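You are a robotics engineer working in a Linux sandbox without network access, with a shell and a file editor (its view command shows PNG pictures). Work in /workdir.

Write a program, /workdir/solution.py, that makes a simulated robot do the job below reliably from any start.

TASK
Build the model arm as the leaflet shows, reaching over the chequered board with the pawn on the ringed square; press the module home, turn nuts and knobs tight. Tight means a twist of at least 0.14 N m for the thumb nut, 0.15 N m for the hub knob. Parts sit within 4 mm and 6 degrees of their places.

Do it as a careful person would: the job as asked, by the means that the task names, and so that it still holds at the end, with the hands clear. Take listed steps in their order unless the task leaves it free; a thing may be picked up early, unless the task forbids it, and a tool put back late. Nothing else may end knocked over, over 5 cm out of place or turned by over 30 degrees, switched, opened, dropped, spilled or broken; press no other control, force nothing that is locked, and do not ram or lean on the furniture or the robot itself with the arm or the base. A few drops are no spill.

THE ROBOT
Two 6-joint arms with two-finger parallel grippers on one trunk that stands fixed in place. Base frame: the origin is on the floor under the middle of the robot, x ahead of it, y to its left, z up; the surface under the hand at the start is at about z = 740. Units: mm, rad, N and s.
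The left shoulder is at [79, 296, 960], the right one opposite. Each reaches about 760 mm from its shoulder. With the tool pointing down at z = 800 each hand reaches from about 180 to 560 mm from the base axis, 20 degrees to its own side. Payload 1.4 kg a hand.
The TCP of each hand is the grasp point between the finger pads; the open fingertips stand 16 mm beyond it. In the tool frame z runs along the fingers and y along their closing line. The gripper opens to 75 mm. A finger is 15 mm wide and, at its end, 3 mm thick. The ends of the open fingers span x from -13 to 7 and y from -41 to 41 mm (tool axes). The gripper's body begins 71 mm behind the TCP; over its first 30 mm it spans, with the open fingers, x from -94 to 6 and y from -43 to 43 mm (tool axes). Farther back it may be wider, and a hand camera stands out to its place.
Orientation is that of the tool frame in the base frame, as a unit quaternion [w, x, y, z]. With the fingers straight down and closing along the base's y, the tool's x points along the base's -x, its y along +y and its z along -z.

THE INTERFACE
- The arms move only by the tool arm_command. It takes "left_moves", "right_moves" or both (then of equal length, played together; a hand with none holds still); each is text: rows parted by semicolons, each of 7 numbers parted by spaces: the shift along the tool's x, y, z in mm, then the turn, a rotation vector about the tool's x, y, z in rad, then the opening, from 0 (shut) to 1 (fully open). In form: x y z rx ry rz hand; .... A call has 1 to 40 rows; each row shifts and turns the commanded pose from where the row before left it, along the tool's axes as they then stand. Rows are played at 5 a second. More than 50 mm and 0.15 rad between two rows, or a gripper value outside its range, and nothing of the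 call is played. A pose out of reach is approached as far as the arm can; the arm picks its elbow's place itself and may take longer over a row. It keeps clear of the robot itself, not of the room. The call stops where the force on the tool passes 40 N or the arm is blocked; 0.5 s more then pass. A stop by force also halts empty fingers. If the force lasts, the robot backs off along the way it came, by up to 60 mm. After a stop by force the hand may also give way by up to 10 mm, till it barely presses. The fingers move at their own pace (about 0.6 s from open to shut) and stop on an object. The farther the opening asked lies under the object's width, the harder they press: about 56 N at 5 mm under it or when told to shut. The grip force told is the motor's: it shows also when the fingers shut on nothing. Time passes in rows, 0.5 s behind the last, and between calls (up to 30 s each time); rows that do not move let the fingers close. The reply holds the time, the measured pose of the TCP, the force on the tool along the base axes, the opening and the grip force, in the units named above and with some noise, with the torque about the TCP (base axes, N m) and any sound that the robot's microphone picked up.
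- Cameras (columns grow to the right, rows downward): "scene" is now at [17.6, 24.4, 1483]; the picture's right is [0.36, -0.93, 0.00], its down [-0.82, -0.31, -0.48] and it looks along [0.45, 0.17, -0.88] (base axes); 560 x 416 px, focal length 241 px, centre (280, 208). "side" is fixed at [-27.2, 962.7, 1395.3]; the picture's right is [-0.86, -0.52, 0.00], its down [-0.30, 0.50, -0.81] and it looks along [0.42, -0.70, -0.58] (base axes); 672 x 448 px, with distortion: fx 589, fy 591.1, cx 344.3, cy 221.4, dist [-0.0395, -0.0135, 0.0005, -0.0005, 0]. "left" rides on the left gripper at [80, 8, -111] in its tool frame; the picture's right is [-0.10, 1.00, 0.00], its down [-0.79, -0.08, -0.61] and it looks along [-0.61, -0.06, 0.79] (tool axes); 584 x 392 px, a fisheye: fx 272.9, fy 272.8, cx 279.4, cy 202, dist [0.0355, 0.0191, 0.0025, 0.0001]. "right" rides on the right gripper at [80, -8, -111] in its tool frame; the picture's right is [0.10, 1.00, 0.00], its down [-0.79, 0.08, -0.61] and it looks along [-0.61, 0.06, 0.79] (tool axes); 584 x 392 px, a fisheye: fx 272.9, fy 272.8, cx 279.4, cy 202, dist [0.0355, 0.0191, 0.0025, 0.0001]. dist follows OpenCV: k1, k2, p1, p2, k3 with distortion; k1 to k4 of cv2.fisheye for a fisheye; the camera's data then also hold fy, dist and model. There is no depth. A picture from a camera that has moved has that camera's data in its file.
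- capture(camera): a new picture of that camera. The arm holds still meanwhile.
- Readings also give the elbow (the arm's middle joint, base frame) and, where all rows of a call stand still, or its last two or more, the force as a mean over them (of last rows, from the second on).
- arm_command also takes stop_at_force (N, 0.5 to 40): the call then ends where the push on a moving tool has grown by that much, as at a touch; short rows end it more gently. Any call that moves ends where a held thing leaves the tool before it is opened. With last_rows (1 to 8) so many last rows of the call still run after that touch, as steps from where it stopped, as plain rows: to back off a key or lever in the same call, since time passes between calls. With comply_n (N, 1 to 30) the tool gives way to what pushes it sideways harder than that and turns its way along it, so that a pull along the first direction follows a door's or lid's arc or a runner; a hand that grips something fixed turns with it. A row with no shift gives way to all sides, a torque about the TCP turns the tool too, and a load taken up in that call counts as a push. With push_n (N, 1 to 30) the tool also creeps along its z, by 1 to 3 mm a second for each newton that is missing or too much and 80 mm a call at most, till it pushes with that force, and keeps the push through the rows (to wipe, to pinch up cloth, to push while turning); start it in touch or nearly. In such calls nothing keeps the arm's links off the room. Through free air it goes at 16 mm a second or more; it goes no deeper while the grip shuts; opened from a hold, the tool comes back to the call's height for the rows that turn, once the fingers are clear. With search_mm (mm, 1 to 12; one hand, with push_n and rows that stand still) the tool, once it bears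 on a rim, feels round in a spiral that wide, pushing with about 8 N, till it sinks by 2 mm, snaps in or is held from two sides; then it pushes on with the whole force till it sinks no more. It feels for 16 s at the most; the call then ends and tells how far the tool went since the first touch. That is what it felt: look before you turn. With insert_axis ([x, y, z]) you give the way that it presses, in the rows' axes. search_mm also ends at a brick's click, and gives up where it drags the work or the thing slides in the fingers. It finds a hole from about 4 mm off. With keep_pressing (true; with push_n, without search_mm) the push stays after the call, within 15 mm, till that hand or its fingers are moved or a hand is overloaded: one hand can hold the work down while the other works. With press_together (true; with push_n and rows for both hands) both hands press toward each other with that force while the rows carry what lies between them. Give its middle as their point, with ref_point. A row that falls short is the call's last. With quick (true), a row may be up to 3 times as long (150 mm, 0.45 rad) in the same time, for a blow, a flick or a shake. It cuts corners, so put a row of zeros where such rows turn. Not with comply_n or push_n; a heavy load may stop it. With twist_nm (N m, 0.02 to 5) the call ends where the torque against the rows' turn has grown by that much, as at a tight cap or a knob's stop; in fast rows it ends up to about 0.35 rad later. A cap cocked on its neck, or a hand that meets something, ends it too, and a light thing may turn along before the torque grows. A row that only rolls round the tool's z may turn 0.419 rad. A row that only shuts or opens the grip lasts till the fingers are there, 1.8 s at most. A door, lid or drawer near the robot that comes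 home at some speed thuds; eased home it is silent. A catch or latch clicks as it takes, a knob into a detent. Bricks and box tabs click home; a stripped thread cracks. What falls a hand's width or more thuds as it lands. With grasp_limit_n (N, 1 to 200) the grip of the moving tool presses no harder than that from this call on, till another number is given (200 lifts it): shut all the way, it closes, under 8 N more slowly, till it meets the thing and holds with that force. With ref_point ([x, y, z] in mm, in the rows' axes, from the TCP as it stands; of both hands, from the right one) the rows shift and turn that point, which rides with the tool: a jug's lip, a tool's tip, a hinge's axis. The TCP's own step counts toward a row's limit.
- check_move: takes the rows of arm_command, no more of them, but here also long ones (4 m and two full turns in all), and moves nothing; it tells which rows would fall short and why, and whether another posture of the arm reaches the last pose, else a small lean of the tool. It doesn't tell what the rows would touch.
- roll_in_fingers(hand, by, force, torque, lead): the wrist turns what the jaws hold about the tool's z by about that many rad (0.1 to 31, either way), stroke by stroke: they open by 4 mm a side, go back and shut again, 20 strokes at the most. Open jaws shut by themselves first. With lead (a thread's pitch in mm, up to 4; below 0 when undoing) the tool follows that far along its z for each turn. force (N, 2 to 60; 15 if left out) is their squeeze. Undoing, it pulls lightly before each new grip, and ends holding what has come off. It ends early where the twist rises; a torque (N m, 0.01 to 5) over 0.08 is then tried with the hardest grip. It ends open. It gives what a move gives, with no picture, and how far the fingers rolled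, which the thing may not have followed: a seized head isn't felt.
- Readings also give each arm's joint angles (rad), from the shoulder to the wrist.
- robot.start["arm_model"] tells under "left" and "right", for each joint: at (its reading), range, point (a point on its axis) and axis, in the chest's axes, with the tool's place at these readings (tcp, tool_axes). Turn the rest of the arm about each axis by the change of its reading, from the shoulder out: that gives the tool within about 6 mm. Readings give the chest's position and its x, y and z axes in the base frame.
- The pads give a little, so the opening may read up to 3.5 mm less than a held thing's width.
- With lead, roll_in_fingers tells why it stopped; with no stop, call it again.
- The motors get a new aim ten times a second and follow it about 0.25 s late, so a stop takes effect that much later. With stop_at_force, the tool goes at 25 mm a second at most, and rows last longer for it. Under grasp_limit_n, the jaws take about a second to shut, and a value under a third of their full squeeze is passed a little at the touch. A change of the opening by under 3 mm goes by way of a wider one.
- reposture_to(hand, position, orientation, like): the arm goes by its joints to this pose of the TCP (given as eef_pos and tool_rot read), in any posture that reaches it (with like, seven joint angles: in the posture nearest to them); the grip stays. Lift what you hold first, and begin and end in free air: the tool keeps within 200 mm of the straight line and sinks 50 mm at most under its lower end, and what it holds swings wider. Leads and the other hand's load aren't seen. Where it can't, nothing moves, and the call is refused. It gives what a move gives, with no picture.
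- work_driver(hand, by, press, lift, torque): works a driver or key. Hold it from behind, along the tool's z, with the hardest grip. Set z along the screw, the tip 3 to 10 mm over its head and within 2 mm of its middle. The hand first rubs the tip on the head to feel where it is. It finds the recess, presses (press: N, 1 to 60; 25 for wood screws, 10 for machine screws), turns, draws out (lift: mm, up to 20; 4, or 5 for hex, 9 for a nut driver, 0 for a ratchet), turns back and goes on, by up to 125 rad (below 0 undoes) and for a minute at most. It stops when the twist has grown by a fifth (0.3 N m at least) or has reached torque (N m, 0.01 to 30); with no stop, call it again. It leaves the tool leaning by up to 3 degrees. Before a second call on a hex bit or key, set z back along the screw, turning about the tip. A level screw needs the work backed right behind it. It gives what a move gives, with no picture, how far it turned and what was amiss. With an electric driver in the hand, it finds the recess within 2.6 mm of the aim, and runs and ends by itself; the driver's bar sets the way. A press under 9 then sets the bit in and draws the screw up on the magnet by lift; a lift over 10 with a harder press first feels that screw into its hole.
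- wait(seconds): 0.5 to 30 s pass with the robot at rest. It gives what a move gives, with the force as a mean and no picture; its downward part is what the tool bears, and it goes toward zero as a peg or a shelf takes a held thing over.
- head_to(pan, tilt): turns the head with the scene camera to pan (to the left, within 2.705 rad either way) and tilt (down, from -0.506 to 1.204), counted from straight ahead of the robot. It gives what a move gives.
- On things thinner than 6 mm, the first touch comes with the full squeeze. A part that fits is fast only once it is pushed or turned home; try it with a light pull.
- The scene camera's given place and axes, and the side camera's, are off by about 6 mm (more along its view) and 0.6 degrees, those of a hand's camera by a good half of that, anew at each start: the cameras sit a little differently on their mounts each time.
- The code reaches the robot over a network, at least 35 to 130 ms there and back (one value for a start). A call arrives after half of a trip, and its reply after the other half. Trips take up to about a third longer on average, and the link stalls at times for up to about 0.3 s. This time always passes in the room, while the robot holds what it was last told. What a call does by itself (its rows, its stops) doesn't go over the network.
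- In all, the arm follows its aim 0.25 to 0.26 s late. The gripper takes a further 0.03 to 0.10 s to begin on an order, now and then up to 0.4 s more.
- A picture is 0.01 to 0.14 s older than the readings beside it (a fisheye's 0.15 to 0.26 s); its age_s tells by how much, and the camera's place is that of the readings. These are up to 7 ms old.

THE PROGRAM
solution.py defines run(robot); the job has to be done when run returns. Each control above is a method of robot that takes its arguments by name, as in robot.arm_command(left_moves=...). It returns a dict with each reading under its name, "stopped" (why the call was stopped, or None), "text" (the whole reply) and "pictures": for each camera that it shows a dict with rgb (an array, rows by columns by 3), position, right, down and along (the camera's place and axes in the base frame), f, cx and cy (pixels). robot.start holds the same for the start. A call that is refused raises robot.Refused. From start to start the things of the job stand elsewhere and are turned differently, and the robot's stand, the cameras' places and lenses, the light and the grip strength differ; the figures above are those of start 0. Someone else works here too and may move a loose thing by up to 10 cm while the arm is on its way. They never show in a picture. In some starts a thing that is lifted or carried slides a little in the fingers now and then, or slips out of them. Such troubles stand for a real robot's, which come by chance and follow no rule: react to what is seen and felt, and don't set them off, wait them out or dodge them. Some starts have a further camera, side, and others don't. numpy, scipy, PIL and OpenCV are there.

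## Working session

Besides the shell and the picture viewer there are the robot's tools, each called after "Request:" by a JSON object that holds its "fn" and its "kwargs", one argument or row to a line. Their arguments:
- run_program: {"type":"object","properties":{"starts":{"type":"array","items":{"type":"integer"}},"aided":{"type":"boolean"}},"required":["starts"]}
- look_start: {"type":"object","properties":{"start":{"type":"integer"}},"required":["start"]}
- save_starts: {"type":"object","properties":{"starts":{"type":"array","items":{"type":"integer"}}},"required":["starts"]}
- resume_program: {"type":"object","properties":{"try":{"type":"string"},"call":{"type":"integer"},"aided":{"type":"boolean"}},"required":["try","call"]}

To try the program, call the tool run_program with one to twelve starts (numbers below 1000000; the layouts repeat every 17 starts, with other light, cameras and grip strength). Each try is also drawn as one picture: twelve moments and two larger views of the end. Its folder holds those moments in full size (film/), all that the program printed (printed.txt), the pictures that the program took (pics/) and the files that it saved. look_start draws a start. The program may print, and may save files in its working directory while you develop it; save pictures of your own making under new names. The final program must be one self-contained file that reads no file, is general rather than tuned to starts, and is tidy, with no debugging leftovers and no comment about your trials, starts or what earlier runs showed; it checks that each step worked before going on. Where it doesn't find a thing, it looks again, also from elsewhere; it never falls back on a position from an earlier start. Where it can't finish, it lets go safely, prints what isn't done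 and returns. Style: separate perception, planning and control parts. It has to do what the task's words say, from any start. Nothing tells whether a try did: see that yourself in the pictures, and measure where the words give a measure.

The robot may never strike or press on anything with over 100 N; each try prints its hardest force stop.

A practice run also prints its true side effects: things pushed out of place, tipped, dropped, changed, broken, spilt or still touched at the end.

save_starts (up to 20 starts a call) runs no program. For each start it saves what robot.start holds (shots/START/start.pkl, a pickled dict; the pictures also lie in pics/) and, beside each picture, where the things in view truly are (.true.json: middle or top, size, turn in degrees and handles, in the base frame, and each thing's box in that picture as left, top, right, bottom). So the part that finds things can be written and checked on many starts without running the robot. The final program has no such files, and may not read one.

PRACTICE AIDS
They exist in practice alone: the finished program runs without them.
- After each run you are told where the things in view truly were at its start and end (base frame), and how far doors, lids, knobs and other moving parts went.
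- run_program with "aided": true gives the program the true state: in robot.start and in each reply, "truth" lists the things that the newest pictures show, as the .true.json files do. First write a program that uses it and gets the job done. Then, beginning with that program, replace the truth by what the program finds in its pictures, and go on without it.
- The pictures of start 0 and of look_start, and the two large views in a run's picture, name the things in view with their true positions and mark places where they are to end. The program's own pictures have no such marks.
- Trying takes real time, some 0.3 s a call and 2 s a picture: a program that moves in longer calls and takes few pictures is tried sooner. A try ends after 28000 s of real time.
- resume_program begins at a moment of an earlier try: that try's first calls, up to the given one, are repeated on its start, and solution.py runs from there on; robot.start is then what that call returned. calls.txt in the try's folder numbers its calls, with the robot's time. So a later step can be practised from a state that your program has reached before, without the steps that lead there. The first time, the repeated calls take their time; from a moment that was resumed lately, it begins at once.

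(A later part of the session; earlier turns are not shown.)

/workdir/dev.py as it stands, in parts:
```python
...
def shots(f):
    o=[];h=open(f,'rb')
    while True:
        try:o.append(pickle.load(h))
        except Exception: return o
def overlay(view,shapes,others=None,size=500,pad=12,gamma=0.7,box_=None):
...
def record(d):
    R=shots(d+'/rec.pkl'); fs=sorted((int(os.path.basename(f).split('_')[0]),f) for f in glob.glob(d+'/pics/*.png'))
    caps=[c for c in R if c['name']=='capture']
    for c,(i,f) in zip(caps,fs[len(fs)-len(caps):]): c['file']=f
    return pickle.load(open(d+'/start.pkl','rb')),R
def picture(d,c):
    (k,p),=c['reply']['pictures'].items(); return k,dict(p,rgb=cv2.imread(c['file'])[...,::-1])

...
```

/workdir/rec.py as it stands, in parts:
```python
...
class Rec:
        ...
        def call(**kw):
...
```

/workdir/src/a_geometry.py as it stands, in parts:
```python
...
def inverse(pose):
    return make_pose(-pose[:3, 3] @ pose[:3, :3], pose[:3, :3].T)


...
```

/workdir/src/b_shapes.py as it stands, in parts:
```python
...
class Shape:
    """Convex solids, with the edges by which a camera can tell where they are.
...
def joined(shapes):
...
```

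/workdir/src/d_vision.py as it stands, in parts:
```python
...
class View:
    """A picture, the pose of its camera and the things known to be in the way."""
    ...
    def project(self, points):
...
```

```bash
cd /workdir; for n in 6 12; do echo "######## $n"; cut -c1-170 runs/007_start$n/log.txt | awk '$1>=34 || /Error|Setback/' | grep -v "File\|\^\^\|~~" | tail -n +3; done
```

```text
######## 6
34 t43 left [-0.2 0.5 0.1 2.3 1.4 4.2] [5.0 2.1 -8.0]
34 t43 right [-0.2 0.1 -0.2 -1.5 -3.1 -0.6] [-9.3 -1.7 -6.2]
34 t43 == shoulder servo [('left', np.float64(0.4), Grip(x=0, y=0, across='y', width=20, tip=22.5, cost=0.0, swing=0.0, roll=0.0), 16)]
35 t62   follow drift [1.1 0.7 2.5 -0.2 -0.5 0.1]
36 t62   see baseboard 0.85/0.85 n287 s8 [1.4 -1.2 0.1 -0.4 0.2 0.1] [1.5 -1.2 -0.1 -0.4 0.3 0.2]
36 t62   see shoulder servo 0.70/0.70 n275 s5 [-0.2 -0.7 -1.5 0.3 0.1 -0.7] [-0.2 -0.7 -1.5 0.3 0.1 -0.7]
38 t66   pick near [-0.1 0.3 5.1 0.2 0.1 0.1]
39 t67   pick down [-0.1 -0.0 -2.1 -0.0 0.2 -0.2] [-0.3, -0.5, 0.3]
40 t68   shut 19.1 20 60.0 [-0.4 -0.9 -2.2 -0.0 0.2 -0.3]
42 t76   follow drift [0.1 0.8 1.3 0.3 -0.0 0.1]
43 t76   see baseboard 0.74/0.74 n1095 s5 [2.8 0.8 -0.1 -0.0 -0.1 -0.0] [2.8 0.8 -0.1 -0.0 -0.1 -0.0]
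43 t76   see shoulder servo 0.57/0.57 n225 s5 [0.2 -2.3 0.5 -0.1 0.1 0.1] [0.1 -2.6 0.3 -0.2 0.1 0.1]
44 t77   line [-0.8 0.1 6.5 0.2 0.3 -0.1]
45 t78   line [-1.0 0.3 3.2 0.2 0.2 -0.0]
46 t79   line [-0.2 -0.6 1.3 -0.4 -0.1 0.2]
47 t80   line [-0.1 -0.1 2.9 -0.3 0.1 0.1]
48 t82   feel aim 13.9 [0.9 -0.3 18.3 -0.2 0.1 0.1] [0.0, 0.0, 1.1]
49 t82   feel aim 9.3 [0.8 -0.2 10.8 -0.1 0.1 0.0] [4.4, 0.4, -0.2]
50 t84   feel aim -2.3 [0.6 0.0 1.4 -0.2 0.1 -0.0] [-2.9, 1.6, 1.8]
51 t85   feel aim -7.0 [0.8 0.2 1.8 -0.2 0.3 0.1] [-0.8, -0.4, 4.3]
55 t89   see baseboard 0.78/0.78 n1207 s4 [0.0 -0.1 0.7 -0.1 0.1 -0.2] [0.0 -0.1 0.7 -0.1 0.1 -0.2]
55 t89   see shoulder servo 0.55/0.56 n245 s2 [0.3 -0.2 0.8 -0.1 -0.2 0.3] [0.5 -0.2 1.3 -0.5 -0.4 0.3]
55 t89  misfit [0.5 0.4 0.2 0.3]
55 t89 == clamp bar [('left', np.float64(0.0), Grip(x=0, y=0, across='x', width=25, tip=1.2, cost=np.float64(0.0), swing=0.0, roll=0.0), 0)]
56 t97   follow drift [1.8 -0.1 4.2 0.3 -0.3 -0.3]
57 t97   see baseboard 0.00/0.00 n0 s0 [0.0 0.0 0.0 0.0 0.0 0.0] [0.0 0.0 0.0 0.0 0.0 0.0]
57 t97   see clamp bar 0.86/0.86 n139 s1 [-0.6 1.1 0.5 0.2 -0.1 -0.1] [-0.6 1.1 0.5 0.2 -0.1 -0.1]
59 t99   pick near [-0.5 -1.3 3.4 -0.2 0.3 0.2]
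60 t100   pick down [-1.0 -0.7 -1.5 -0.5 0.4 -0.1] [0.4, -1.1, 2.0]
61 t101   shut 23.9 25 60.0 [-0.4 -0.0 -1.4 -0.4 0.2 -0.0]
63 t107   follow drift [1.4 0.8 1.5 -0.1 0.1 0.3]
64 t107   see baseboard 0.88/0.88 n852 s2 [0.9 -0.0 -0.3 -0.1 -0.1 -0.0] [0.9 -0.0 -0.3 -0.1 -0.1 -0.0]
64 t107   see clamp bar 0.82/0.82 n107 s1 [0.9 0.2 0.0 0.1 -0.1 0.1] [0.9 0.2 -0.0 0.2 -0.1 0.1]
65 t108   line [0.4 0.3 5.5 -0.0 -0.0 0.2]
66 t109   line [-0.7 0.7 3.8 0.0 0.3 0.1]
67 t110   line [-0.8 -0.3 3.7 0.0 0.2 -0.1]
68 t111   line [-0.2 -0.9 0.5 -0.0 -0.1 -0.3]
69 t112   line [-0.4 0.0 -0.6 0.1 -0.2 -0.2]
70 t114   feel aim 11.4 [-0.1 -0.1 13.9 0.0 -0.5 -0.2] [-0.2, -0.1, 0.2]
71 t115   feel aim 0.9 [0.4 -0.4 10.6 -0.0 -0.7 -0.1] [1.0, -0.7, 4.5]
72 t120   wiggled [-0.4 0.1 2.6 -0.0 -0.1 0.1] [-7.1, 0.8, -0.3]
73 t121   feel aim -7.0 [0.2 0.2 2.4 -0.1 -0.4 0.1] [-0.2, -0.4, 4.2]
74 t125   wiggled [-1.1 0.1 2.3 -0.0 -0.1 0.1] [-8.1, 1.2, 2.5]
75 t126   feel aim -7.0 [-0.9 -0.2 2.5 -0.1 -0.1 0.1] [-1.4, 0.8, 2.9]
76 t130   wiggled [-1.4 -0.7 2.3 -0.3 -0.5 -0.0] [-0.9, 0.8, 0.8]
77 t131   feel aim -7.0 [-0.9 -0.2 2.2 -0.3 -0.4 0.1] [-2.3, 0.4, 2.4]
80 t135   see baseboard 0.87/0.87 n826 s3 [-0.7 -0.3 0.7 -0.0 0.0 -0.1] [-0.7 -0.3 0.7 -0.0 -0.0 -0.1]
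80 t135   see clamp bar 0.76/0.76 n107 s0 [0.1 0.1 -0.1 -0.1 0.1 0.0] [0.1 0.1 -0.0 -0.2 0.1 0.0]
81 t136   line [-1.3 0.1 7.4 -0.2 0.5 0.2]
82 t137   line [1.2 -0.4 7.4 -0.1 -0.4 -0.0]
83 t138   line [0.9 0.6 5.0 -0.1 -0.4 -0.0]
84 t139   line [0.4 0.1 2.5 0.2 0.2 -0.1]
85 t140   feel aim 14.5 [0.6 0.2 15.9 0.2 0.0 -0.1] [0.4, -0.2, 0.2]
86 t142   feel aim 2.9 [-0.2 -0.0 4.3 0.2 0.1 -0.0] [2.6, 0.8, 0.2]
87 t144   feel aim -7.0 [0.2 -0.1 1.9 0.2 0.1 -0.0] [-2.3, 1.1, 4.4]
88 t148   wiggled [-0.4 0.1 1.6 0.4 -0.0 -0.1] [-5.3, 0.5, 3.7]
92 t152   see baseboard 0.89/0.89 n826 s3 [0.0 0.2 0.7 -0.1 0.1 0.0] [0.0 0.2 0.7 -0.1 0.1 0.0]
92 t152   see clamp bar 0.79/0.81 n127 s7 [-0.1 -0.4 1.7 -0.1 -0.4 -0.1] [-0.8 -0.5 2.9 -0.5 0.4 -0.2]
92 t152  misfit [0.4 0.9 0.4 0.1]
92 t152 == first thumb nut [('left', np.float64(0.0), Grip(x=0, y=0, across='y', width=21, tip=2.5, cost=0.0, swing=0.0, roll=0.0), 0)]
93 t158   follow drift [1.5 -0.3 1.3 -0.1 -0.4 -0.1]
94 t158   see baseboard 0.61/0.66 n82 s4 [0.9 0.9 -1.5 0.1 -0.1 -0.1] [3.2 1.4 -0.2 0.0 0.0 -0.2]
94 t158   see first thumb nut 0.63/0.61 n83 s1 [1.8 2.3 -0.8 -0.0 -0.1 0.0] [1.9 1.9 -0.2 0.0 -0.0 -0.0]
96 t160   pick near [0.4 1.0 4.3 -0.0 0.0 0.2]
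97 t161   pick down [-0.7 0.7 -2.4 -0.1 0.1 0.2] [4.0, 1.6, 3.1]
98 t162   shut 20.5 21 59.9 [-0.4 0.7 -2.6 -0.1 0.1 0.2]
100 t170   follow drift [-1.7 1.2 -5.5 -0.1 0.8 0.4]
101 t170   see baseboard 0.85/0.85 n1103 s4 [1.4 0.3 -0.2 0.1 -0.2 0.1] [1.4 0.3 -0.2 0.1 -0.1 0.1]
101 t170   see first thumb nut 0.67/0.68 n57 s2 [0.5 -0.4 0.9 -0.4 -0.1 0.0] [0.5 -0.5 1.0 -1.1 -0.3 -0.0]
102 t172   line [-0.7 -0.7 7.0 0.1 0.3 0.0]
103 t173   line [2.0 -0.6 6.3 -0.2 -0.2 0.1]
104 t174   line [-0.6 -0.4 1.0 -0.1 -0.2 -0.1]
105 t175   line [-0.9 0.1 1.8 -0.1 -0.0 -0.3]
106 t176   line [3.5 -0.5 5.4 0.0 -0.6 -0.2]
107 t177   line [-0.7 0.2 0.0 0.0 -0.1 0.1]
108 t178   feel aim 5.0 [0.2 0.3 13.5 0.0 -0.4 0.2] [1.6, -0.7, 4.2]
109 t182   wiggled [-0.2 0.3 13.3 0.2 -0.4 0.1] [-8.6, 1.1, 3.7]
110 t183   feel aim 4.3 [0.1 0.8 13.6 0.1 -0.6 0.2] [-2.0, 0.9, 3.2]
111 t188   wiggled [0.0 0.7 13.3 0.0 -0.7 0.2] [-3.0, 0.5, 2.1]
112 t189   feel aim 4.3 [0.5 0.8 13.8 0.1 -0.5 0.3] [-2.5, 0.8, 2.6]
113 t193   wiggled [-0.1 1.5 13.1 0.3 -0.7 0.1] [-9.1, 0.3, 1.8]
114 t194   feel aim 4.1 [0.4 1.2 13.2 0.2 -0.8 0.2] [-2.7, 0.0, 2.3]
117 t196   see baseboard 0.86/0.85 n1116 s3 [-0.1 0.5 0.3 0.1 0.1 0.1] [-0.1 0.5 0.3 0.1 0.1 0.1]
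117 t196   see first thumb nut 0.65/0.66 n57 s1 [-0.5 0.4 0.9 -0.7 -0.7 -0.0] [-0.3 0.2 0.9 -1.7 -1.6 -0.1]
118 t198   line [1.4 -0.0 10.5 -0.2 -0.8 0.1]
119 t198   line [-1.0 -0.2 4.8 0.0 0.4 -0.1]
120 t200   line [-0.2 0.0 1.1 -0.1 0.3 0.0]
121 t201   feel aim 6.1 [0.1 0.2 14.2 -0.1 0.0 0.0] [2.4, -0.4, 4.4]
122 t205   wiggled [-0.5 0.3 13.6 -0.1 0.0 -0.1] [-4.1, 0.8, 1.8]
123 t206   feel aim 4.6 [-0.0 -0.1 13.9 -0.1 -0.1 -0.0] [-1.2, 0.0, 2.6]
124 t211   wiggled [-0.3 0.2 13.4 -0.1 -0.1 -0.0] [-4.2, 0.6, 2.0]
125 t212   feel aim 4.4 [-0.1 0.1 13.5 -0.1 -0.1 -0.0] [-3.3, 0.9, 1.7]
126 t216   wiggled [-0.3 0.8 13.2 -0.0 -0.1 -0.2] [-6.6, 1.3, 1.4]
127 t217   feel aim 4.2 [-0.1 0.5 13.4 -0.0 -0.2 -0.1] [-2.8, 0.1, 2.1]
130 t219   see baseboard 0.86/0.86 n1115 s2 [0.3 0.5 0.2 0.0 0.0 0.1] [0.3 0.6 0.2 0.0 0.1 0.1]
130 t219   see first thumb nut 0.63/0.63 n57 s0 [-0.2 0.1 0.4 -0.0 -0.2 0.0] [-0.2 0.2 0.5 -0.1 -0.4 -0.0]
131 t221   line [-0.4 -0.2 9.1 -0.2 -0.0 -0.2]
132 t222   line [-1.1 -0.1 4.0 -0.0 0.1 0.1]
133 t222   line [0.2 -0.1 4.3 -0.1 -0.1 0.1]
134 t224   line [0.2 0.3 1.1 0.2 0.1 0.0]
135 t225   feel aim 6.1 [1.0 -0.0 13.8 0.1 -0.3 0.0] [-0.1, 0.1, 4.9]
136 t229   wiggled [0.9 -0.3 7.2 -0.0 -0.3 0.0] [-5.9, 1.7, -0.3]
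137 t231   feel aim -5.8 [2.2 -1.2 7.5 -0.0 -0.7 0.1] [7.0, -1.9, 5.6]
138 t236   wiggled [1.6 -0.2 6.0 -0.1 -0.9 -0.1] [-5.6, 2.2, 3.5]
139 t236   feel aim -7.0 [1.9 -0.0 6.3 -0.1 -0.9 -0.1] [-3.6, 1.5, 4.3]
140 t241   wiggled [1.4 0.6 5.8 -0.1 -0.9 0.0] [-9.5, 2.1, 3.2]
141 t242   feel aim -7.0 [1.8 0.1 6.3 -0.1 -1.0 -0.1] [-4.2, 0.8, 4.0]
144 t245   see baseboard 0.75/0.84 n1101 s82 [1.8 0.4 2.0 -0.1 -0.5 -0.7] [2.0 0.6 2.3 0.1 -0.5 -0.9]
144 t245   UPSET baseboard
144 t245   see first thumb nut 0.65/0.66 n53 s1 [-0.2 0.2 0.9 0.3 -0.2 0.0] [-0.3 0.4 1.2 0.5 -0.6 0.0]
145 t246   line [2.6 -1.1 -5.7 0.0 0.0 0.2]
146 t247   line [2.7 -0.9 -3.3 0.0 0.2 0.2]
147 t248   line [-0.1 -0.1 1.1 0.1 0.1 0.0]
148 t250   feel aim 6.1 [-2.4 1.2 13.5 0.2 0.2 -0.2] [4.2, -1.1, -8.5]
149 t254   wiggled [-2.6 2.0 15.1 -0.0 -0.2 -0.5] [-4.3, 0.0, -10.2]
150 t255   feel aim 6.1 [-2.5 1.8 15.3 -0.0 -0.4 -0.5] [-3.2, 0.4, -9.5]
151 t259   wiggled [-2.6 2.0 14.9 -0.1 -0.4 -0.6] [-6.1, 0.7, -10.1]
152 t260   feel aim 6.0 [-2.8 2.3 14.9 -0.1 -0.5 -0.6] [-2.9, 0.5, -9.0]
153 t265   wiggled [-3.1 3.2 14.7 0.0 -0.1 -0.5] [-5.8, 0.3, -10.9]
154 t266   feel aim 5.7 [-3.0 3.1 14.9 -0.0 -0.3 -0.5] [-1.5, 0.7, -10.0]
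157 t269   see baseboard 0.83/0.83 n1148 s76 [2.0 3.6 2.3 0.2 -0.4 0.2] [2.0 3.5 2.3 0.2 -0.4 0.2]
157 t269   UPSET baseboard
157 t269   see first thumb nut 0.68/0.68 n52 s1 [-0.3 0.5 0.2 -0.5 -0.5 -0.0] [-0.3 0.6 0.4 -0.7 -0.9 0.0]
158 t270   line [1.4 -0.4 -1.8 0.0 0.2 -0.4]
159 t271   line [1.5 -0.3 0.1 0.1 0.1 -0.0]
160 t272   line [0.1 0.2 1.8 0.2 0.1 -0.0]
161 t274   feel aim 6.8 [-1.6 1.4 14.1 0.2 0.1 0.1] [-4.9, 1.1, -8.7]
162 t278   wiggled [-3.2 1.8 13.3 0.2 0.1 0.4] [-8.3, 0.9, -9.6]
163 t279   feel aim 4.3 [-2.3 1.5 13.7 0.1 -0.2 0.2] [-1.7, 0.7, -9.6]
164 t284   wiggled [-3.4 2.1 11.9 0.0 0.0 0.2] [-5.2, 1.4, -9.5]
165 t285   feel aim -1.1 [-2.4 1.5 11.5 0.0 0.1 0.3] [2.8, 0.6, -7.9]
166 t289   wiggled [-4.3 3.0 9.2 0.2 0.1 0.2] [-10.4, 3.1, -9.7]
167 t290   feel aim -3.8 [-2.3 3.0 10.4 0.1 -0.3 0.3] [9.7, -0.6, -7.7]
169 t293 Traceback (most recent call last):
    try: b.mount(step)
    self.insert(step, route[0])
    raise Setback("the part does not go in")
dev.Setback: the part does not go in
######## 12
34 t44 left [-0.3 -0.0 -0.4 -3.4 -2.6 4.1] [-6.7 1.8 -4.8]
34 t44 right [-0.1 -0.2 -0.2 -1.8 0.2 -1.7] [-2.3 -1.0 -5.0]
34 t44 == shoulder servo [('left', np.float64(0.7), Grip(x=0, y=0, across='y', width=20, tip=22.5, cost=0.0, swing=0.0, roll=0.0), 24)]
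35 t68   follow drift [1.0 1.9 1.4 -0.1 -0.4 0.2]
36 t68   see baseboard 0.80/0.79 n475 s6 [2.3 0.0 -0.2 0.2 0.1 0.0] [2.1 0.2 0.0 0.1 0.1 -0.0]
36 t68   see shoulder servo 0.65/0.65 n274 s1 [0.7 1.5 -0.4 -0.2 0.0 0.4] [0.7 1.5 -0.4 -0.2 0.0 0.4]
38 t72   pick near [-0.5 -0.1 1.9 0.1 0.2 -0.0]
39 t73   pick down [-0.3 -0.2 0.6 0.0 0.3 -0.1] [-4.1, -0.5, 0.4]
40 t74   shut 19.0 20 53.1 [0.4 -0.1 0.4 0.0 0.3 -0.1]
42 t80   follow drift [-0.0 1.2 0.8 0.3 -0.0 0.2]
43 t80   see baseboard 0.74/0.74 n1130 s4 [1.1 1.5 0.3 -0.0 0.0 -0.1] [1.1 1.5 0.3 -0.0 0.0 -0.1]
43 t80   see shoulder servo 0.60/0.64 n231 s3 [-0.0 0.7 -0.5 1.3 -0.5 0.0] [0.2 1.9 0.0 0.8 -0.6 -0.1]
44 t81   line [-2.4 -1.2 5.4 0.4 0.5 -0.4]
45 t82   line [0.5 0.8 3.8 -0.1 0.1 0.0]
46 t83   line [1.2 -0.0 3.6 -0.2 -0.2 0.0]
47 t84   line [-1.1 -0.2 -1.5 -0.1 -0.0 -0.1]
48 t85   line [1.5 -0.4 2.9 -0.2 -0.1 -0.0]
49 t86   line [-0.5 -0.1 -0.9 -0.2 -0.1 -0.1]
50 t88   feel aim 10.1 [-0.1 0.0 14.5 -0.2 -0.3 -0.1] [-0.4, 0.5, -0.1]
51 t89   feel aim 1.5 [-0.2 -0.4 5.2 -0.2 -0.2 -0.1] [1.6, -1.1, -0.5]
52 t91   feel aim -7.0 [0.2 -0.2 1.7 -0.2 -0.4 -0.1] [1.7, -0.5, 3.0]
56 t95   see baseboard 0.78/0.78 n1254 s3 [0.3 -0.4 0.4 -0.1 0.1 -0.1] [0.3 -0.4 0.4 -0.1 0.1 -0.1]
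56 t95   see shoulder servo 0.53/0.54 n238 s2 [0.3 -0.1 0.9 -0.2 -0.1 -0.1] [0.4 0.5 1.6 -0.1 -0.2 -0.1]
56 t95  misfit [0.4 0.5 0.2 0.1]
56 t95 == clamp bar [('left', np.float64(0.3), Grip(x=0, y=0, across='x', width=25, tip=1.2, cost=np.float64(0.0), swing=0.0, roll=0.0), 16)]
57 t100   follow drift [0.0 -2.1 3.6 -0.1 -0.2 -0.5]
58 t100   see baseboard 0.81/0.81 n604 s2 [-1.4 -0.3 -0.5 0.1 0.1 -0.1] [-1.4 -0.3 -0.6 0.1 0.0 -0.1]
58 t100   see clamp bar 0.87/0.87 n139 s2 [0.2 1.1 -0.5 0.0 0.1 0.2] [0.2 1.1 -0.5 0.0 0.1 0.2]
61 t103   pick near [0.0 0.9 3.1 0.2 0.3 0.1]
62 t104   pick down [1.9 0.3 -2.6 0.2 -0.3 0.1] [2.2, 0.6, 2.6]
63 t105   shut 23.9 25 53.2 [2.0 0.1 -2.7 -0.0 -0.2 0.0]
65 t110   follow drift [-0.3 0.1 -0.5 -0.3 0.7 -0.4]
66 t110   see baseboard 0.89/0.89 n683 s10 [-0.0 0.6 -2.2 0.1 0.1 -0.0] [-0.0 0.6 -2.2 0.1 0.1 -0.0]
66 t110   see clamp bar 0.81/0.81 n109 s1 [-0.5 -0.1 -0.4 0.2 0.2 -0.2] [-0.5 -0.0 -0.4 0.7 0.2 -0.2]
67 t111   line [-2.1 1.9 0.8 0.3 0.2 0.1]
68 t112   line [-1.5 -0.2 3.3 0.1 0.1 -0.0]
69 t113   line [2.3 -1.0 6.8 -0.0 -0.5 0.1]
70 t114   line [1.5 -0.4 4.0 -0.0 -0.3 0.2]
71 t115   line [0.4 -0.7 1.8 0.1 -0.1 0.1]
72 t116   line [0.2 -0.1 1.9 0.1 -0.1 0.1]
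73 t118   feel aim 13.9 [0.6 0.2 22.8 0.0 -0.2 0.1] [2.7, -1.3, 5.2]
74 t122   wiggled [0.8 -0.3 22.1 -0.5 -0.5 0.1] [-9.2, 1.3, 1.4]
75 t123   feel aim 13.1 [0.6 -1.2 22.3 -0.5 -0.5 0.0] [-6.6, 2.7, 2.6]
76 t127   wiggled [1.8 -1.2 23.3 -0.6 -1.2 0.2] [3.3, -1.1, 5.2]
77 t128   feel aim 14.3 [2.1 -0.1 23.1 -0.7 -1.1 0.3] [1.6, -1.0, 3.4]
78 t133   wiggled [2.2 -0.5 21.9 -0.6 -0.7 -0.2] [-4.4, 0.4, 1.4]
79 t134   feel aim 12.9 [2.2 -0.7 22.4 -0.5 -0.8 -0.1] [-0.7, -0.1, 3.4]
82 t136   see baseboard 0.88/0.88 n635 s2 [-0.1 -0.4 0.4 -0.0 -0.1 -0.1] [-0.1 -0.4 0.4 -0.0 -0.1 -0.1]
82 t136   see clamp bar 0.80/0.80 n106 s1 [-0.0 0.0 -0.1 -0.2 0.5 0.1] [-0.1 -0.0 -0.1 -0.4 0.5 0.1]
83 t137   line [0.9 -0.3 10.0 -0.3 -0.0 -0.0]
84 t138   line [0.7 1.5 5.4 0.1 -0.1 0.1]
85 t139   line [-0.6 -1.4 3.3 0.2 -0.2 -0.1]
86 t140   line [-0.3 -0.4 2.9 0.1 -0.2 -0.1]
87 t142   feel aim 14.9 [-0.2 -0.8 22.0 0.1 -0.2 -0.1] [1.5, -0.2, 3.4]
88 t146   wiggled [1.9 -2.4 21.8 -0.3 -0.5 0.3] [-3.6, 1.5, 1.5]
89 t147   feel aim 12.8 [1.9 -2.5 22.3 -0.2 -0.6 0.4] [4.8, -1.3, 3.4]
90 t151   wiggled [3.4 -2.8 22.9 -0.2 -0.9 0.2] [6.3, -1.5, 4.7]
91 t152   feel aim 13.9 [3.3 -2.7 22.3 -0.3 -0.9 0.4] [-0.3, -0.3, 2.5]
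92 t157   wiggled [2.4 -2.4 21.9 -0.6 -1.1 0.1] [-6.3, 1.5, 1.9]
93 t158   feel aim 12.9 [2.5 -2.0 22.1 -0.6 -1.1 0.2] [-2.3, 0.5, 2.4]
96 t160   see baseboard 0.89/0.89 n637 s6 [0.4 1.3 0.0 0.0 0.0 0.1] [0.4 1.3 0.0 0.0 0.0 0.1]
96 t160   see clamp bar 0.84/0.84 n108 s0 [0.1 -0.0 -0.1 0.2 0.2 0.0] [0.1 -0.0 -0.2 0.4 0.2 0.0]
97 t161   line [0.3 -1.1 7.7 -0.0 -0.4 0.2]
98 t162   line [0.4 0.2 7.2 0.1 -0.1 -0.0]
99 t163   line [0.2 0.3 3.5 0.1 -0.1 -0.0]
100 t164   line [-0.0 -0.1 1.7 0.1 -0.1 -0.1]
101 t166   feel aim 13.7 [-0.2 0.3 21.9 0.1 -0.1 -0.1] [1.3, -1.3, 4.3]
102 t170   wiggled [1.8 -1.5 21.7 -0.5 -0.8 -0.1] [-3.6, 1.5, 2.0]
103 t171   feel aim 12.7 [1.9 -1.5 21.6 -0.5 -0.7 -0.1] [-2.6, 0.6, 1.5]
104 t175   wiggled [2.9 -2.1 21.5 -0.5 -1.0 -0.2] [-6.2, 1.5, 2.5]
105 t176   feel aim 12.5 [3.0 -1.4 22.1 -0.5 -1.1 -0.0] [0.4, -1.3, 4.6]
106 t181   wiggled [4.0 -0.6 22.4 -0.6 -0.9 -0.0] [3.3, -1.9, 2.9]
107 t182   feel aim 13.4 [3.7 -1.1 21.9 -0.5 -0.9 -0.0] [0.3, -0.9, 2.5]
110 t184   see baseboard 0.88/0.88 n630 s4 [0.4 -0.8 0.5 -0.1 -0.0 -0.0] [0.4 -0.8 0.5 -0.1 -0.0 -0.0]
110 t184   see clamp bar 0.85/0.85 n105 s0 [0.1 -0.0 -0.1 -0.3 0.3 0.1] [0.1 -0.1 -0.1 -0.7 0.3 0.1]
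111 t185   line [0.0 -0.6 6.6 0.0 -0.0 0.1]
112 t186   line [1.0 -0.3 7.6 0.0 -0.2 -0.1]
113 t187   line [0.9 0.2 6.5 -0.1 -0.4 -0.0]
114 t188   line [0.2 1.0 2.4 -0.1 -0.0 -0.0]
115 t189   line [0.6 -0.1 0.5 0.1 0.0 -0.1]
116 t190   line [0.1 -0.4 0.2 0.1 0.1 -0.1]
117 t192   feel aim 12.2 [0.2 -0.2 21.0 0.1 0.0 -0.0] [1.8, -1.2, 3.7]
118 t196   wiggled [2.1 -2.1 21.6 -0.1 -1.0 0.2] [2.3, -1.6, 3.2]
119 t197   feel aim 12.6 [2.0 -1.8 21.4 -0.1 -1.0 0.3] [-0.9, 0.8, 3.0]
120 t202   wiggled [2.4 -2.4 21.2 -0.4 -0.9 0.2] [-3.4, 1.1, 2.0]
121 t202   feel aim 12.2 [2.5 -2.6 21.5 -0.3 -0.9 0.2] [-3.5, 1.3, 3.0]
122 t207   wiggled [2.3 -2.5 21.3 -0.4 -0.9 0.2] [-5.7, 0.5, 1.6]
123 t208   feel aim 12.3 [2.3 -2.4 21.5 -0.4 -0.8 0.2] [0.1, 0.1, 2.0]
126 t210   see baseboard 0.88/0.89 n632 s2 [-0.4 0.2 -0.5 -0.0 -0.0 -0.0] [-0.4 0.2 -0.5 -0.0 -0.0 -0.0]
126 t210   see clamp bar 0.83/0.83 n106 s0 [-0.0 -0.0 0.0 0.2 0.3 0.0] [-0.1 0.0 0.1 0.3 0.3 0.0]
127 t211   line [0.5 -0.9 6.6 0.0 -0.2 0.2]
128 t212   line [0.2 0.2 6.3 0.2 -0.1 -0.1]
129 t213   line [-1.1 0.9 2.5 0.1 0.0 -0.2]
130 t214   line [2.1 -0.4 5.8 -0.1 -0.6 0.0]
131 t215   line [1.0 -0.5 2.1 0.0 -0.1 0.0]
132 t216   line [0.8 0.1 0.5 0.0 -0.2 0.0]
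133 t218   feel aim 12.5 [0.8 0.3 21.5 -0.0 -0.3 0.0] [0.8, -1.4, 4.2]
134 t222   wiggled [2.4 -1.3 21.6 -0.7 -0.8 0.3] [-2.7, 0.9, 2.8]
135 t223   feel aim 12.6 [2.5 -1.1 21.5 -0.7 -0.9 0.4] [-2.8, 1.4, 1.8]
136 t227   wiggled [2.6 -0.8 21.2 -0.9 -0.8 0.2] [-8.1, 2.4, 2.0]
137 t228   feel aim 12.2 [2.7 -1.5 21.6 -0.8 -0.8 0.2] [-0.9, -0.1, 1.8]
138 t233   wiggled [2.9 -1.5 21.6 -0.7 -1.2 0.4] [-5.7, 1.0, 1.5]
139 t234   feel aim 12.6 [3.0 -0.9 21.8 -0.7 -1.2 0.4] [-1.9, 0.6, 3.1]
141 t236 Traceback (most recent call last):
    try: b.mount(step)
    self.insert(step, route[0])
    raise Setback("the part does not go in")
dev.Setback: the part does not go in
```

```bash
cd /workdir; cat mont.py; cat > show.py <<'EOF'
"""show.py RUN out call[:thing] ... : zoomed overlays of the logged fits"""
from dev import *
d='runs/'+sys.argv[1]; start,R=record(d); F=shots(d+'/fits.pkl')
SH={s.name:s.kind.shape for s in STEPS}|{BOARD:BASEBOARD.shape,STAND:STAND_SHAPE}
ims=[]
for a in sys.argv[2:]:
    n,th,*h=a.split(':'); n=int(n)
    c=[c for c in R if c['n']==n][0]; k,p=picture(d,c)
    fs=[f for f in F if f[0]==n]
    f=[f for f in fs if f[1].startswith(th)][-1]
    v=View(p,f[2]); v.hand=Shape(f[5])
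    shapes=[SH[g[1]].at(f[2]@inverse(g[2])@g[3]) for g in fs]
    px=v.project(SH[f[1]].at(f[3]).corners); cc=(px.min(0)+px.max(0))/2; hh=float(h[0]) if h else np.ptp(px,axis=0).max()/2+25
    ims.append(overlay(v,[Shape(edges=np.zeros((0,10)))],size=620,box_=(*cc,hh)))
    ims.append(overlay(v,shapes,joined(shapes),size=620,box_=(*cc,hh)))
rows=[np.hstack(ims[i:i+2]) for i in range(0,len(ims),2)]
cv2.imwrite('v/show.png',np.vstack(rows))
EOF
python show.py 007_start12 82:clamp "56:shoulder servo"
```

```text
import sys,cv2,numpy as np
# mont.py out cols scale files...
def mont(ims,cols,s=1,names=None):
    ims=[cv2.resize(i,None,fx=s,fy=s,interpolation=cv2.INTER_CUBIC if s>=1 else cv2.INTER_AREA) for i in ims]
    h=max(i.shape[0] for i in ims);w=max(i.shape[1] for i in ims)
    rows=(len(ims)+cols-1)//cols; o=np.zeros((rows*h,cols*w,3),np.uint8)
    for k,i in enumerate(ims):
        y,x=k//cols*h,k%cols*w; o[y:y+i.shape[0],x:x+i.shape[1]]=i
        if names: cv2.putText(o,names[k],(x+3,y+14),0,0.5,(0,255,255),1)
    return o
if __name__=='__main__':
    fs=sys.argv[4:]
    cv2.imwrite(sys.argv[1],mont([cv2.imread(f) for f in fs],int(sys.argv[2]),float(sys.argv[3]),[f.replace('/pics','').replace('.png','')[-22:] for f in fs]))
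```

View /workdir/v/show.png

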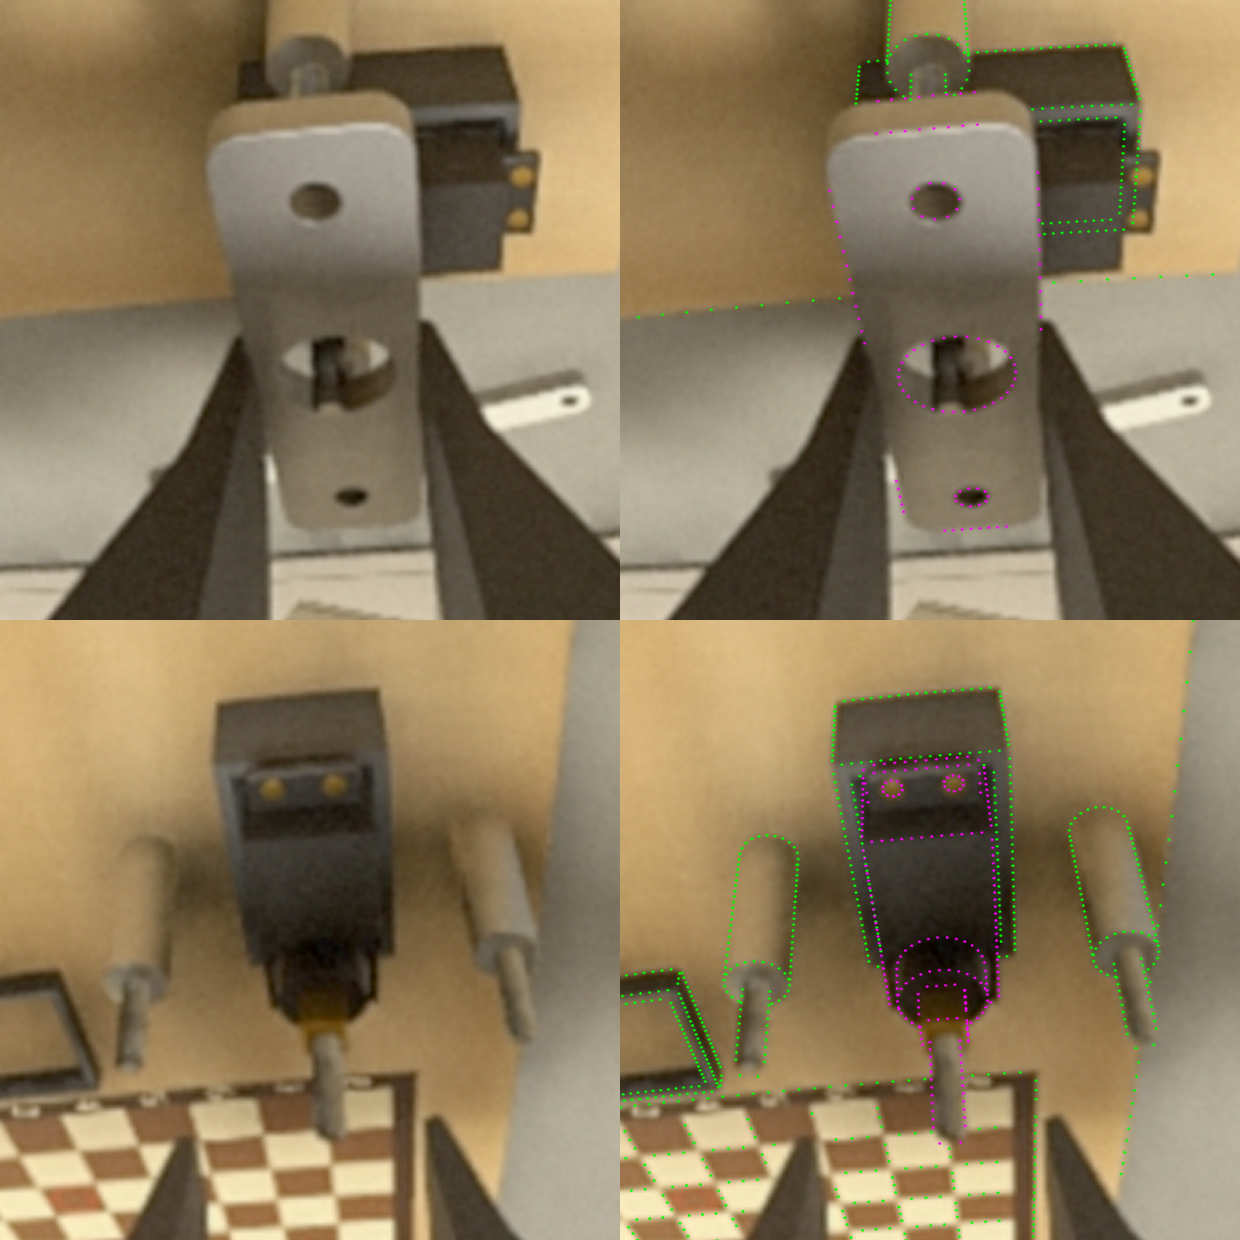

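```bash
cd /workdir; cat > t30.py <<'EOF'
from dev import *
d='runs/007_start12'; start,R=record(d)
for t in start['truth']: print({k:v for k,v in t.items() if 'box' not in k})
for c in R:
    if c['n'] in (56,66,72,73,74,76,78,82): 
        print(c['n'],c['name'],[ (t) for t in c['reply'].get('truth',[]) if any(w in t['name'] for w in ('clamp','baseboard','shoulder servo'))])
EOF
python t30.py | cut -c1-700
```

```text
{'name': 'chequered baseboard', 'centre': [487.0, 80.0, 777.0], 'size': [310.0, 190.0, 74.0], 'yaw': -90.0, 'tilt': 0, 'foot_top_z': [740.0, 814.0]}
{'name': 'model pawn', 'centre': [301.0, 171.0, 752.0], 'size': [14.0, 14.0, 25.0], 'yaw': 48.0, 'tilt': 0, 'foot_top_z': [740.0, 765.0]}
{'name': 'driver board', 'centre': [341.0, 432.0, 748.0], 'size': [62.0, 42.0, 16.0], 'yaw': -112.0, 'tilt': 0, 'foot_top_z': [740.0, 755.0]}
{'name': 'battery pack', 'centre': [337.0, 253.0, 749.0], 'size': [32.0, 58.0, 19.0], 'yaw': -91.0, 'tilt': 0, 'foot_top_z': [740.0, 759.0]}
{'name': 'shoulder servo', 'centre': [607.0, 371.0, 776.0], 'size': [54.0, 20.0, 72.0], 'yaw': -16.0, 'tilt': 0, 'foot_top_z': [740.0, 812.0]}
{'name': 'clamp bar', 'centre': [462.0, 333.0, 743.0], 'size': [25.0, 88.0, 7.0], 'yaw': -136.0, 'tilt': 0, 'foot_top_z': [740.0, 747.0]}
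{'name': 'servo horn', 'centre': [577.0, 277.0, 748.0], 'size': [34.0, 34.0, 15.0], 'yaw': -63.0, 'tilt': 0, 'foot_top_z': [740.0, 755.0]}
{'name': 'upper arm', 'centre': [503.0, 472.0, 763.0], 'size': [220.0, 31.0, 47.0], 'yaw': 4.0, 'tilt': 0, 'foot_top_z': [740.0, 787.0]}
{'name': 'counterweight', 'centre': [341.0, -34.0, 747.0], 'size': [31.0, 31.0, 15.0], 'yaw': 75.0, 'tilt': 0, 'foot_top_z': [740.0, 755.0]}
{'name': 'counterweight', 'centre': [524.0, -323.0, 747.0], 'size': [31.0, 31.0, 15.0], 'yaw': 62.0, 'tilt': 0, 'foot_top_z': [740.0, 755.0]}
{'name': 'elbow servo', 'centre': [475.0, -165.0, 776.0], 'size': [54.0, 20.0, 72.0], 'yaw': 41.0, 'tilt': 0, 'foot_top_z': [740.0, 812.0]}
{'name': 'servo horn', 'centre': [451.0, -275.0, 748.0], 'size': [34.0, 34.0, 15.0], 'yaw': -46.0, 'tilt': 0, 'foot_top_z': [740.0, 755.0]}
{'name': 'forearm', 'centre': [328.0, -296.0, 749.0], 'size': [162.0, 29.0, 18.0], 'yaw': -55.0, 'tilt': 0, 'foot_top_z': [740.0, 758.0]}
{'name': 'finger servo', 'centre': [304.0, 120.0, 758.0], 'size': [23.0, 12.0, 37.0], 'yaw': -35.0, 'tilt': 0, 'foot_top_z': [740.0, 777.0]}
{'name': 'model gripper', 'centre': [564.0, -177.0, 799.0], 'size': [28.0, 22.0, 102.0], 'yaw': -68.0, 'tilt': 0, 'foot_top_z': [748.0, 850.0]}
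{'name': 'push rod', 'centre': [663.0, 170.0, 743.0], 'size': [142.0, 12.0, 7.0], 'yaw': 106.0, 'tilt': 0, 'foot_top_z': [740.0, 747.0]}
56 capture [{'name': 'chequered baseboard', 'centre': [487.0, 80.0, 777.0], 'size': [310.0, 190.0, 74.0], 'yaw': -90.0, 'tilt': 0, 'foot_top_z': [740.0, 814.0]}, {'name': 'shoulder servo', 'centre': [534.0, 180.0, 796.0], 'size': [54.0, 20.0, 72.0], 'yaw': -90.0, 'tilt': 0, 'foot_top_z': [760.0, 832.0]}, {'name': 'clamp bar', 'centre': [462.0, 333.0, 743.0], 'size': [25.0, 88.0, 7.0], 'yaw': -136.0, 'tilt': 0, 'foot_top_z': [740.0, 747.0]}]
66 capture [{'name': 'chequered baseboard', 'centre': [487.0, 80.0, 777.0], 'size': [310.0, 190.0, 74.0], 'yaw': -90.0, 'tilt': 0, 'foot_top_z': [740.0, 814.0]}, {'name': 'shoulder servo', 'centre': [534.0, 180.0, 796.0], 'size': [54.0, 20.0, 72.0], 'yaw': -90.0, 'tilt': 0, 'foot_top_z': [760.0, 832.0]}, {'name': 'clamp bar', 'centre': [534.0, 169.0, 829.0], 'size': [25.0, 88.0, 7.0], 'yaw': -90.0, 'tilt': 1, 'foot_top_z': [825.0, 834.0]}]
72 arm_command [{'name': 'chequered baseboard', 'centre': [487.0, 80.0, 777.0], 'size': [310.0, 190.0, 74.0], 'yaw': -90.0, 'tilt': 0, 'foot_top_z': [740.0, 814.0]}, {'name': 'shoulder servo', 'centre': [534.0, 180.0, 796.0], 'size': [54.0, 20.0, 72.0], 'yaw': -90.0, 'tilt': 0, 'foot_top_z': [760.0, 832.0]}, {'name': 'clamp bar', 'centre': [536.0, 169.0, 818.0], 'size': [25.0, 88.0, 7.0], 'yaw': -90.0, 'tilt': 0, 'foot_top_z': [814.0, 822.0]}]
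73 arm_command [{'name': 'chequered baseboard', 'centre': [487.0, 80.0, 777.0], 'size': [310.0, 190.0, 74.0], 'yaw': -90.0, 'tilt': 0, 'foot_top_z': [740.0, 814.0]}, {'name': 'shoulder servo', 'centre': [534.0, 180.0, 796.0], 'size': [54.0, 20.0, 72.0], 'yaw': -90.0, 'tilt': 0, 'foot_top_z': [760.0, 832.0]}, {'name': 'clamp bar', 'centre': [536.0, 169.0, 818.0], 'size': [25.0, 88.0, 7.0], 'yaw': -90.0, 'tilt': 0, 'foot_top_z': [814.0, 822.0]}]
74 arm_command [{'name': 'chequered baseboard', 'centre': [487.0, 80.0, 777.0], 'size': [310.0, 190.0, 74.0], 'yaw': -90.0, 'tilt': 0, 'foot_top_z': [740.0, 814.0]}, {'name': 'shoulder servo', 'centre': [534.0, 180.0, 796.0], 'size': [54.0, 20.0, 72.0], 'yaw': -90.0, 'tilt': 0, 'foot_top_z': [760.0, 832.0]}, {'name': 'clamp bar', 'centre': [537.0, 169.0, 818.0], 'size': [25.0, 88.0, 7.0], 'yaw': -90.0, 'tilt': 1, 'foot_top_z': [814.0, 822.0]}]
76 arm_command [{'name': 'chequered baseboard', 'centre': [487.0, 80.0, 777.0], 'size': [310.0, 190.0, 74.0], 'yaw': -90.0, 'tilt': 0, 'foot_top_z': [740.0, 814.0]}, {'name': 'shoulder servo', 'centre': [534.0, 180.0, 796.0], 'size': [54.0, 20.0, 72.0], 'yaw': -90.0, 'tilt': 0, 'foot_top_z': [760.0, 832.0]}, {'name': 'clamp bar', 'centre': [538.0, 169.0, 819.0], 'size': [25.0, 88.0, 7.0], 'yaw': -89.0, 'tilt': 1, 'foot_top_z': [814.0, 823.0]}]
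78 arm_command [{'name': 'chequered baseboard', 'centre': [487.0, 80.0, 777.0], 'size': [310.0, 190.0, 74.0], 'yaw': -90.0, 'tilt': 0, 'foot_top_z': [740.0, 814.0]}, {'name': 'shoulder servo', 'centre': [534.0, 180.0, 796.0], 'size': [54.0, 20.0, 72.0], 'yaw': -90.0, 'tilt': 0, 'foot_top_z': [760.0, 832.0]}, {'name': 'clamp bar', 'centre': [538.0, 170.0, 818.0], 'size': [25.0, 88.0, 7.0], 'yaw': -90.0, 'tilt': 1, 'foot_top_z': [814.0, 822.0]}]
82 capture [{'name': 'chequered baseboard', 'centre': [487.0, 80.0, 777.0], 'size': [310.0, 190.0, 74.0], 'yaw': -90.0, 'tilt': 0, 'foot_top_z': [740.0, 814.0]}, {'name': 'shoulder servo', 'centre': [534.0, 180.0, 796.0], 'size': [54.0, 20.0, 72.0], 'yaw': -90.0, 'tilt': 0, 'foot_top_z': [760.0, 832.0]}, {'name': 'clamp bar', 'centre': [535.0, 171.0, 821.0], 'size': [25.0, 88.0, 7.0], 'yaw': -90.0, 'tilt': 1, 'foot_top_z': [817.0, 825.0]}]
```

```bash
cd /workdir; cat > t30.py <<'EOF'
from dev import *
for s in (13,1,15,6,16,0,14):
    d='runs/007_start%d'%s; start,R=record(d); last={}
    print('##',s)
    for t in start['truth']: last[t['name']]=t
    first=dict(last)
    for c in R:
        for t in c['reply'].get('truth',[]): last[t['name']]=t
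    for k,t in last.items():
        if k in ('servo horn','counterweight'): continue
        if t!=first.get(k) or 'base' in k: print(*t.values())
EOF
python t30.py | cut -c1-200; cat calib.py; cat t24.py
```

```text
## 13
chequered baseboard [437.0, 80.0, 777.0] [310.0, 190.0, 74.0] -90.0 0 [740.0, 814.0]
model pawn [403.0, 42.0, 772.0] [14.0, 14.0, 25.0] -119.0 0 [760.0, 785.0]
driver board [383.0, 190.0, 773.0] [62.0, 42.0, 16.0] -90.0 0 [765.0, 780.0]
battery pack [392.0, 122.0, 769.0] [32.0, 58.0, 19.0] -90.0 0 [760.0, 779.0]
## 1
chequered baseboard [462.0, 173.0, 777.0] [310.0, 190.0, 74.0] -1.0 0 [740.0, 814.0]
model pawn [502.0, 135.0, 772.0] [14.0, 14.0, 25.0] -100.0 0 [760.0, 785.0]
driver board [264.0, 351.0, 748.0] [62.0, 42.0, 16.0] -141.0 0 [740.0, 755.0]
battery pack [420.0, 129.0, 769.0] [32.0, 58.0, 19.0] -1.0 0 [760.0, 779.0]
## 15
chequered baseboard [481.0, 17.0, 777.0] [310.0, 190.0, 74.0] -85.0 0 [740.0, 814.0]
model pawn [451.0, -28.0, 772.0] [14.0, 14.0, 25.0] 71.0 0 [760.0, 785.0]
battery pack [304.0, -82.0, 750.0] [32.0, 58.0, 19.0] 164.0 0 [740.0, 759.0]
## 6
chequered baseboard [442.0, 136.0, 778.0] [310.0, 190.0, 74.0] -90.0 1 [740.0, 817.0]
shoulder servo [489.0, 236.0, 798.0] [54.0, 20.0, 72.0] -90.0 1 [762.0, 834.0]
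clamp bar [489.0, 226.0, 801.0] [25.0, 88.0, 7.0] 90.0 1 [797.0, 805.0]
## 16
chequered baseboard [448.0, 128.0, 777.0] [310.0, 190.0, 74.0] -96.0 0 [740.0, 814.0]
shoulder servo [506.0, 222.0, 796.0] [54.0, 20.0, 72.0] -96.0 0 [760.0, 832.0]
clamp bar [503.0, 233.0, 817.0] [25.0, 88.0, 7.0] 87.0 0 [814.0, 821.0]
## 0
chequered baseboard [445.0, 176.0, 777.0] [310.0, 190.0, 74.0] -88.0 0 [740.0, 814.0]
shoulder servo [488.0, 278.0, 817.0] [54.0, 20.0, 72.0] -89.0 0 [781.0, 853.0]
## 14
chequered baseboard [537.0, 180.0, 777.0] [310.0, 190.0, 74.0] -90.0 0 [740.0, 814.0]
from dev import *
import re
from scipy.spatial import cKDTree
def calib(src,par,views,poses,covs,others=Shape(),iters=(4,3,2,1.5,1.5),sig=2.0,priors=None,minsup=0.3):
    """src: expression in the names of par; each view has its own pose."""
    names=list(par); x=np.array([par[k] for k in names],float); x0=x.copy(); poses=list(poses); priors=priors or list(poses)
    mk=lambda x,w=75: eval(src,{**globals(),'w':w,**dict(zip(names,x))})
    for reach in iters:
        made={w:(mk(x,w),[mk(x+1e-4*e,w) for e in np.eye(len(x))]) for w in set(getattr(v,'w',75) for v in views)}
        H=np.eye(len(x))/sig**2; g=H@(x0-x); sup=[]
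        for i,v in enumerate(views):
            sh,pert=made[getattr(v,'w',75)]
            o=others[i] if isinstance(others,list) else others
            f=refine(v,sh,priors[i],covs[i],o,start=poses[i],reaches=(reach,)); poses[i]=T=f.pose; sup.append(f.support)
            if f.support<minsup and reach<3: continue
            local,n,pl,cl,w=match_edges(v,sh,T,o,reach)
            if not len(local): continue
            eye=transform(inverse(T),v.eye); E=sh.edges_from(eye)[:,:3]; idx=cKDTree(E).query(local)[1]
            P=transform(T,local); err=pl-(v.project(P)*n).sum(1); r=np.einsum('nij,nj->ni',v.pixel_rates(P),n)
            A=np.c_[r,np.cross(P-T[:3,3],r)]; Bm=np.zeros((len(P),len(x)))
            for k,s in enumerate(pert):
                E2=s.edges_from(eye)[:,:3]
                if len(E2)==len(E): Bm[:,k]=(((E2-E)[idx]/1e-4)@T[:3,:3].T*r).sum(1)
            tr=w*cl/(1+(err/(0.4*reach))**2)**1.5/EDGE_SIGMA**2
            K=np.linalg.inv(covs[i]); AA=A.T@(A*tr[:,None])+K; AB=A.T@(Bm*tr[:,None])
            H+=Bm.T@(Bm*tr[:,None])-AB.T@np.linalg.solve(AA,AB); g+=Bm.T@(tr*err)-AB.T@np.linalg.solve(AA,A.T@(tr*err)+K@step_between(T,priors[i]))
        x=x+np.linalg.solve(H,g)
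    sd=np.sqrt(np.diag(np.linalg.inv(H)))
    print(' '.join('%s=%.2f(%.2f)'%a for a in zip(names,x,sd)),'| support',np.round(np.percentile(sup,[0,50,100]),2))
    return mk(x),poses,dict(zip(names,x)),sup
from calib import *
VV=[];PP=[]
for n in (0,1,2,3,4,5,6,7,8,10):
    out,B=pickle.load(open('v/survey%d.pkl'%n,'rb')); V=[]; F=pickle.load(open('v/found%d.pkl'%n,'rb'))[2]
    for p,C,T in out: v=View(p,C); v.hand=hand_shape(75).at(T); V.append(v)
    P=dict(F)['MODULE']; k=MODULE
    for v in best_views(V,transform(P,k.shape.middle),Shape(),3):
        f=locate(v,k.shape,P,spread([2,2,1],[.2,.2,3]),count=4); VV.append(v); PP.append(f.pose)
src='box(0,0,l,w,m,h)+box(0,0,l2,w2,0,m)+rectangle(0,0,h,a,b,outside=-1)'
sh,P,par,sup=calib(src,dict(l=21.8,w=14.5,m=6.5,h=17.5,l2=22,w2=14.6,a=14,b=10),VV,PP,[spread([1.5,1.5,.7],[.2,.2,3])]*len(VV),iters=(3,3,2,2,1.5,1.5,1.5))
```

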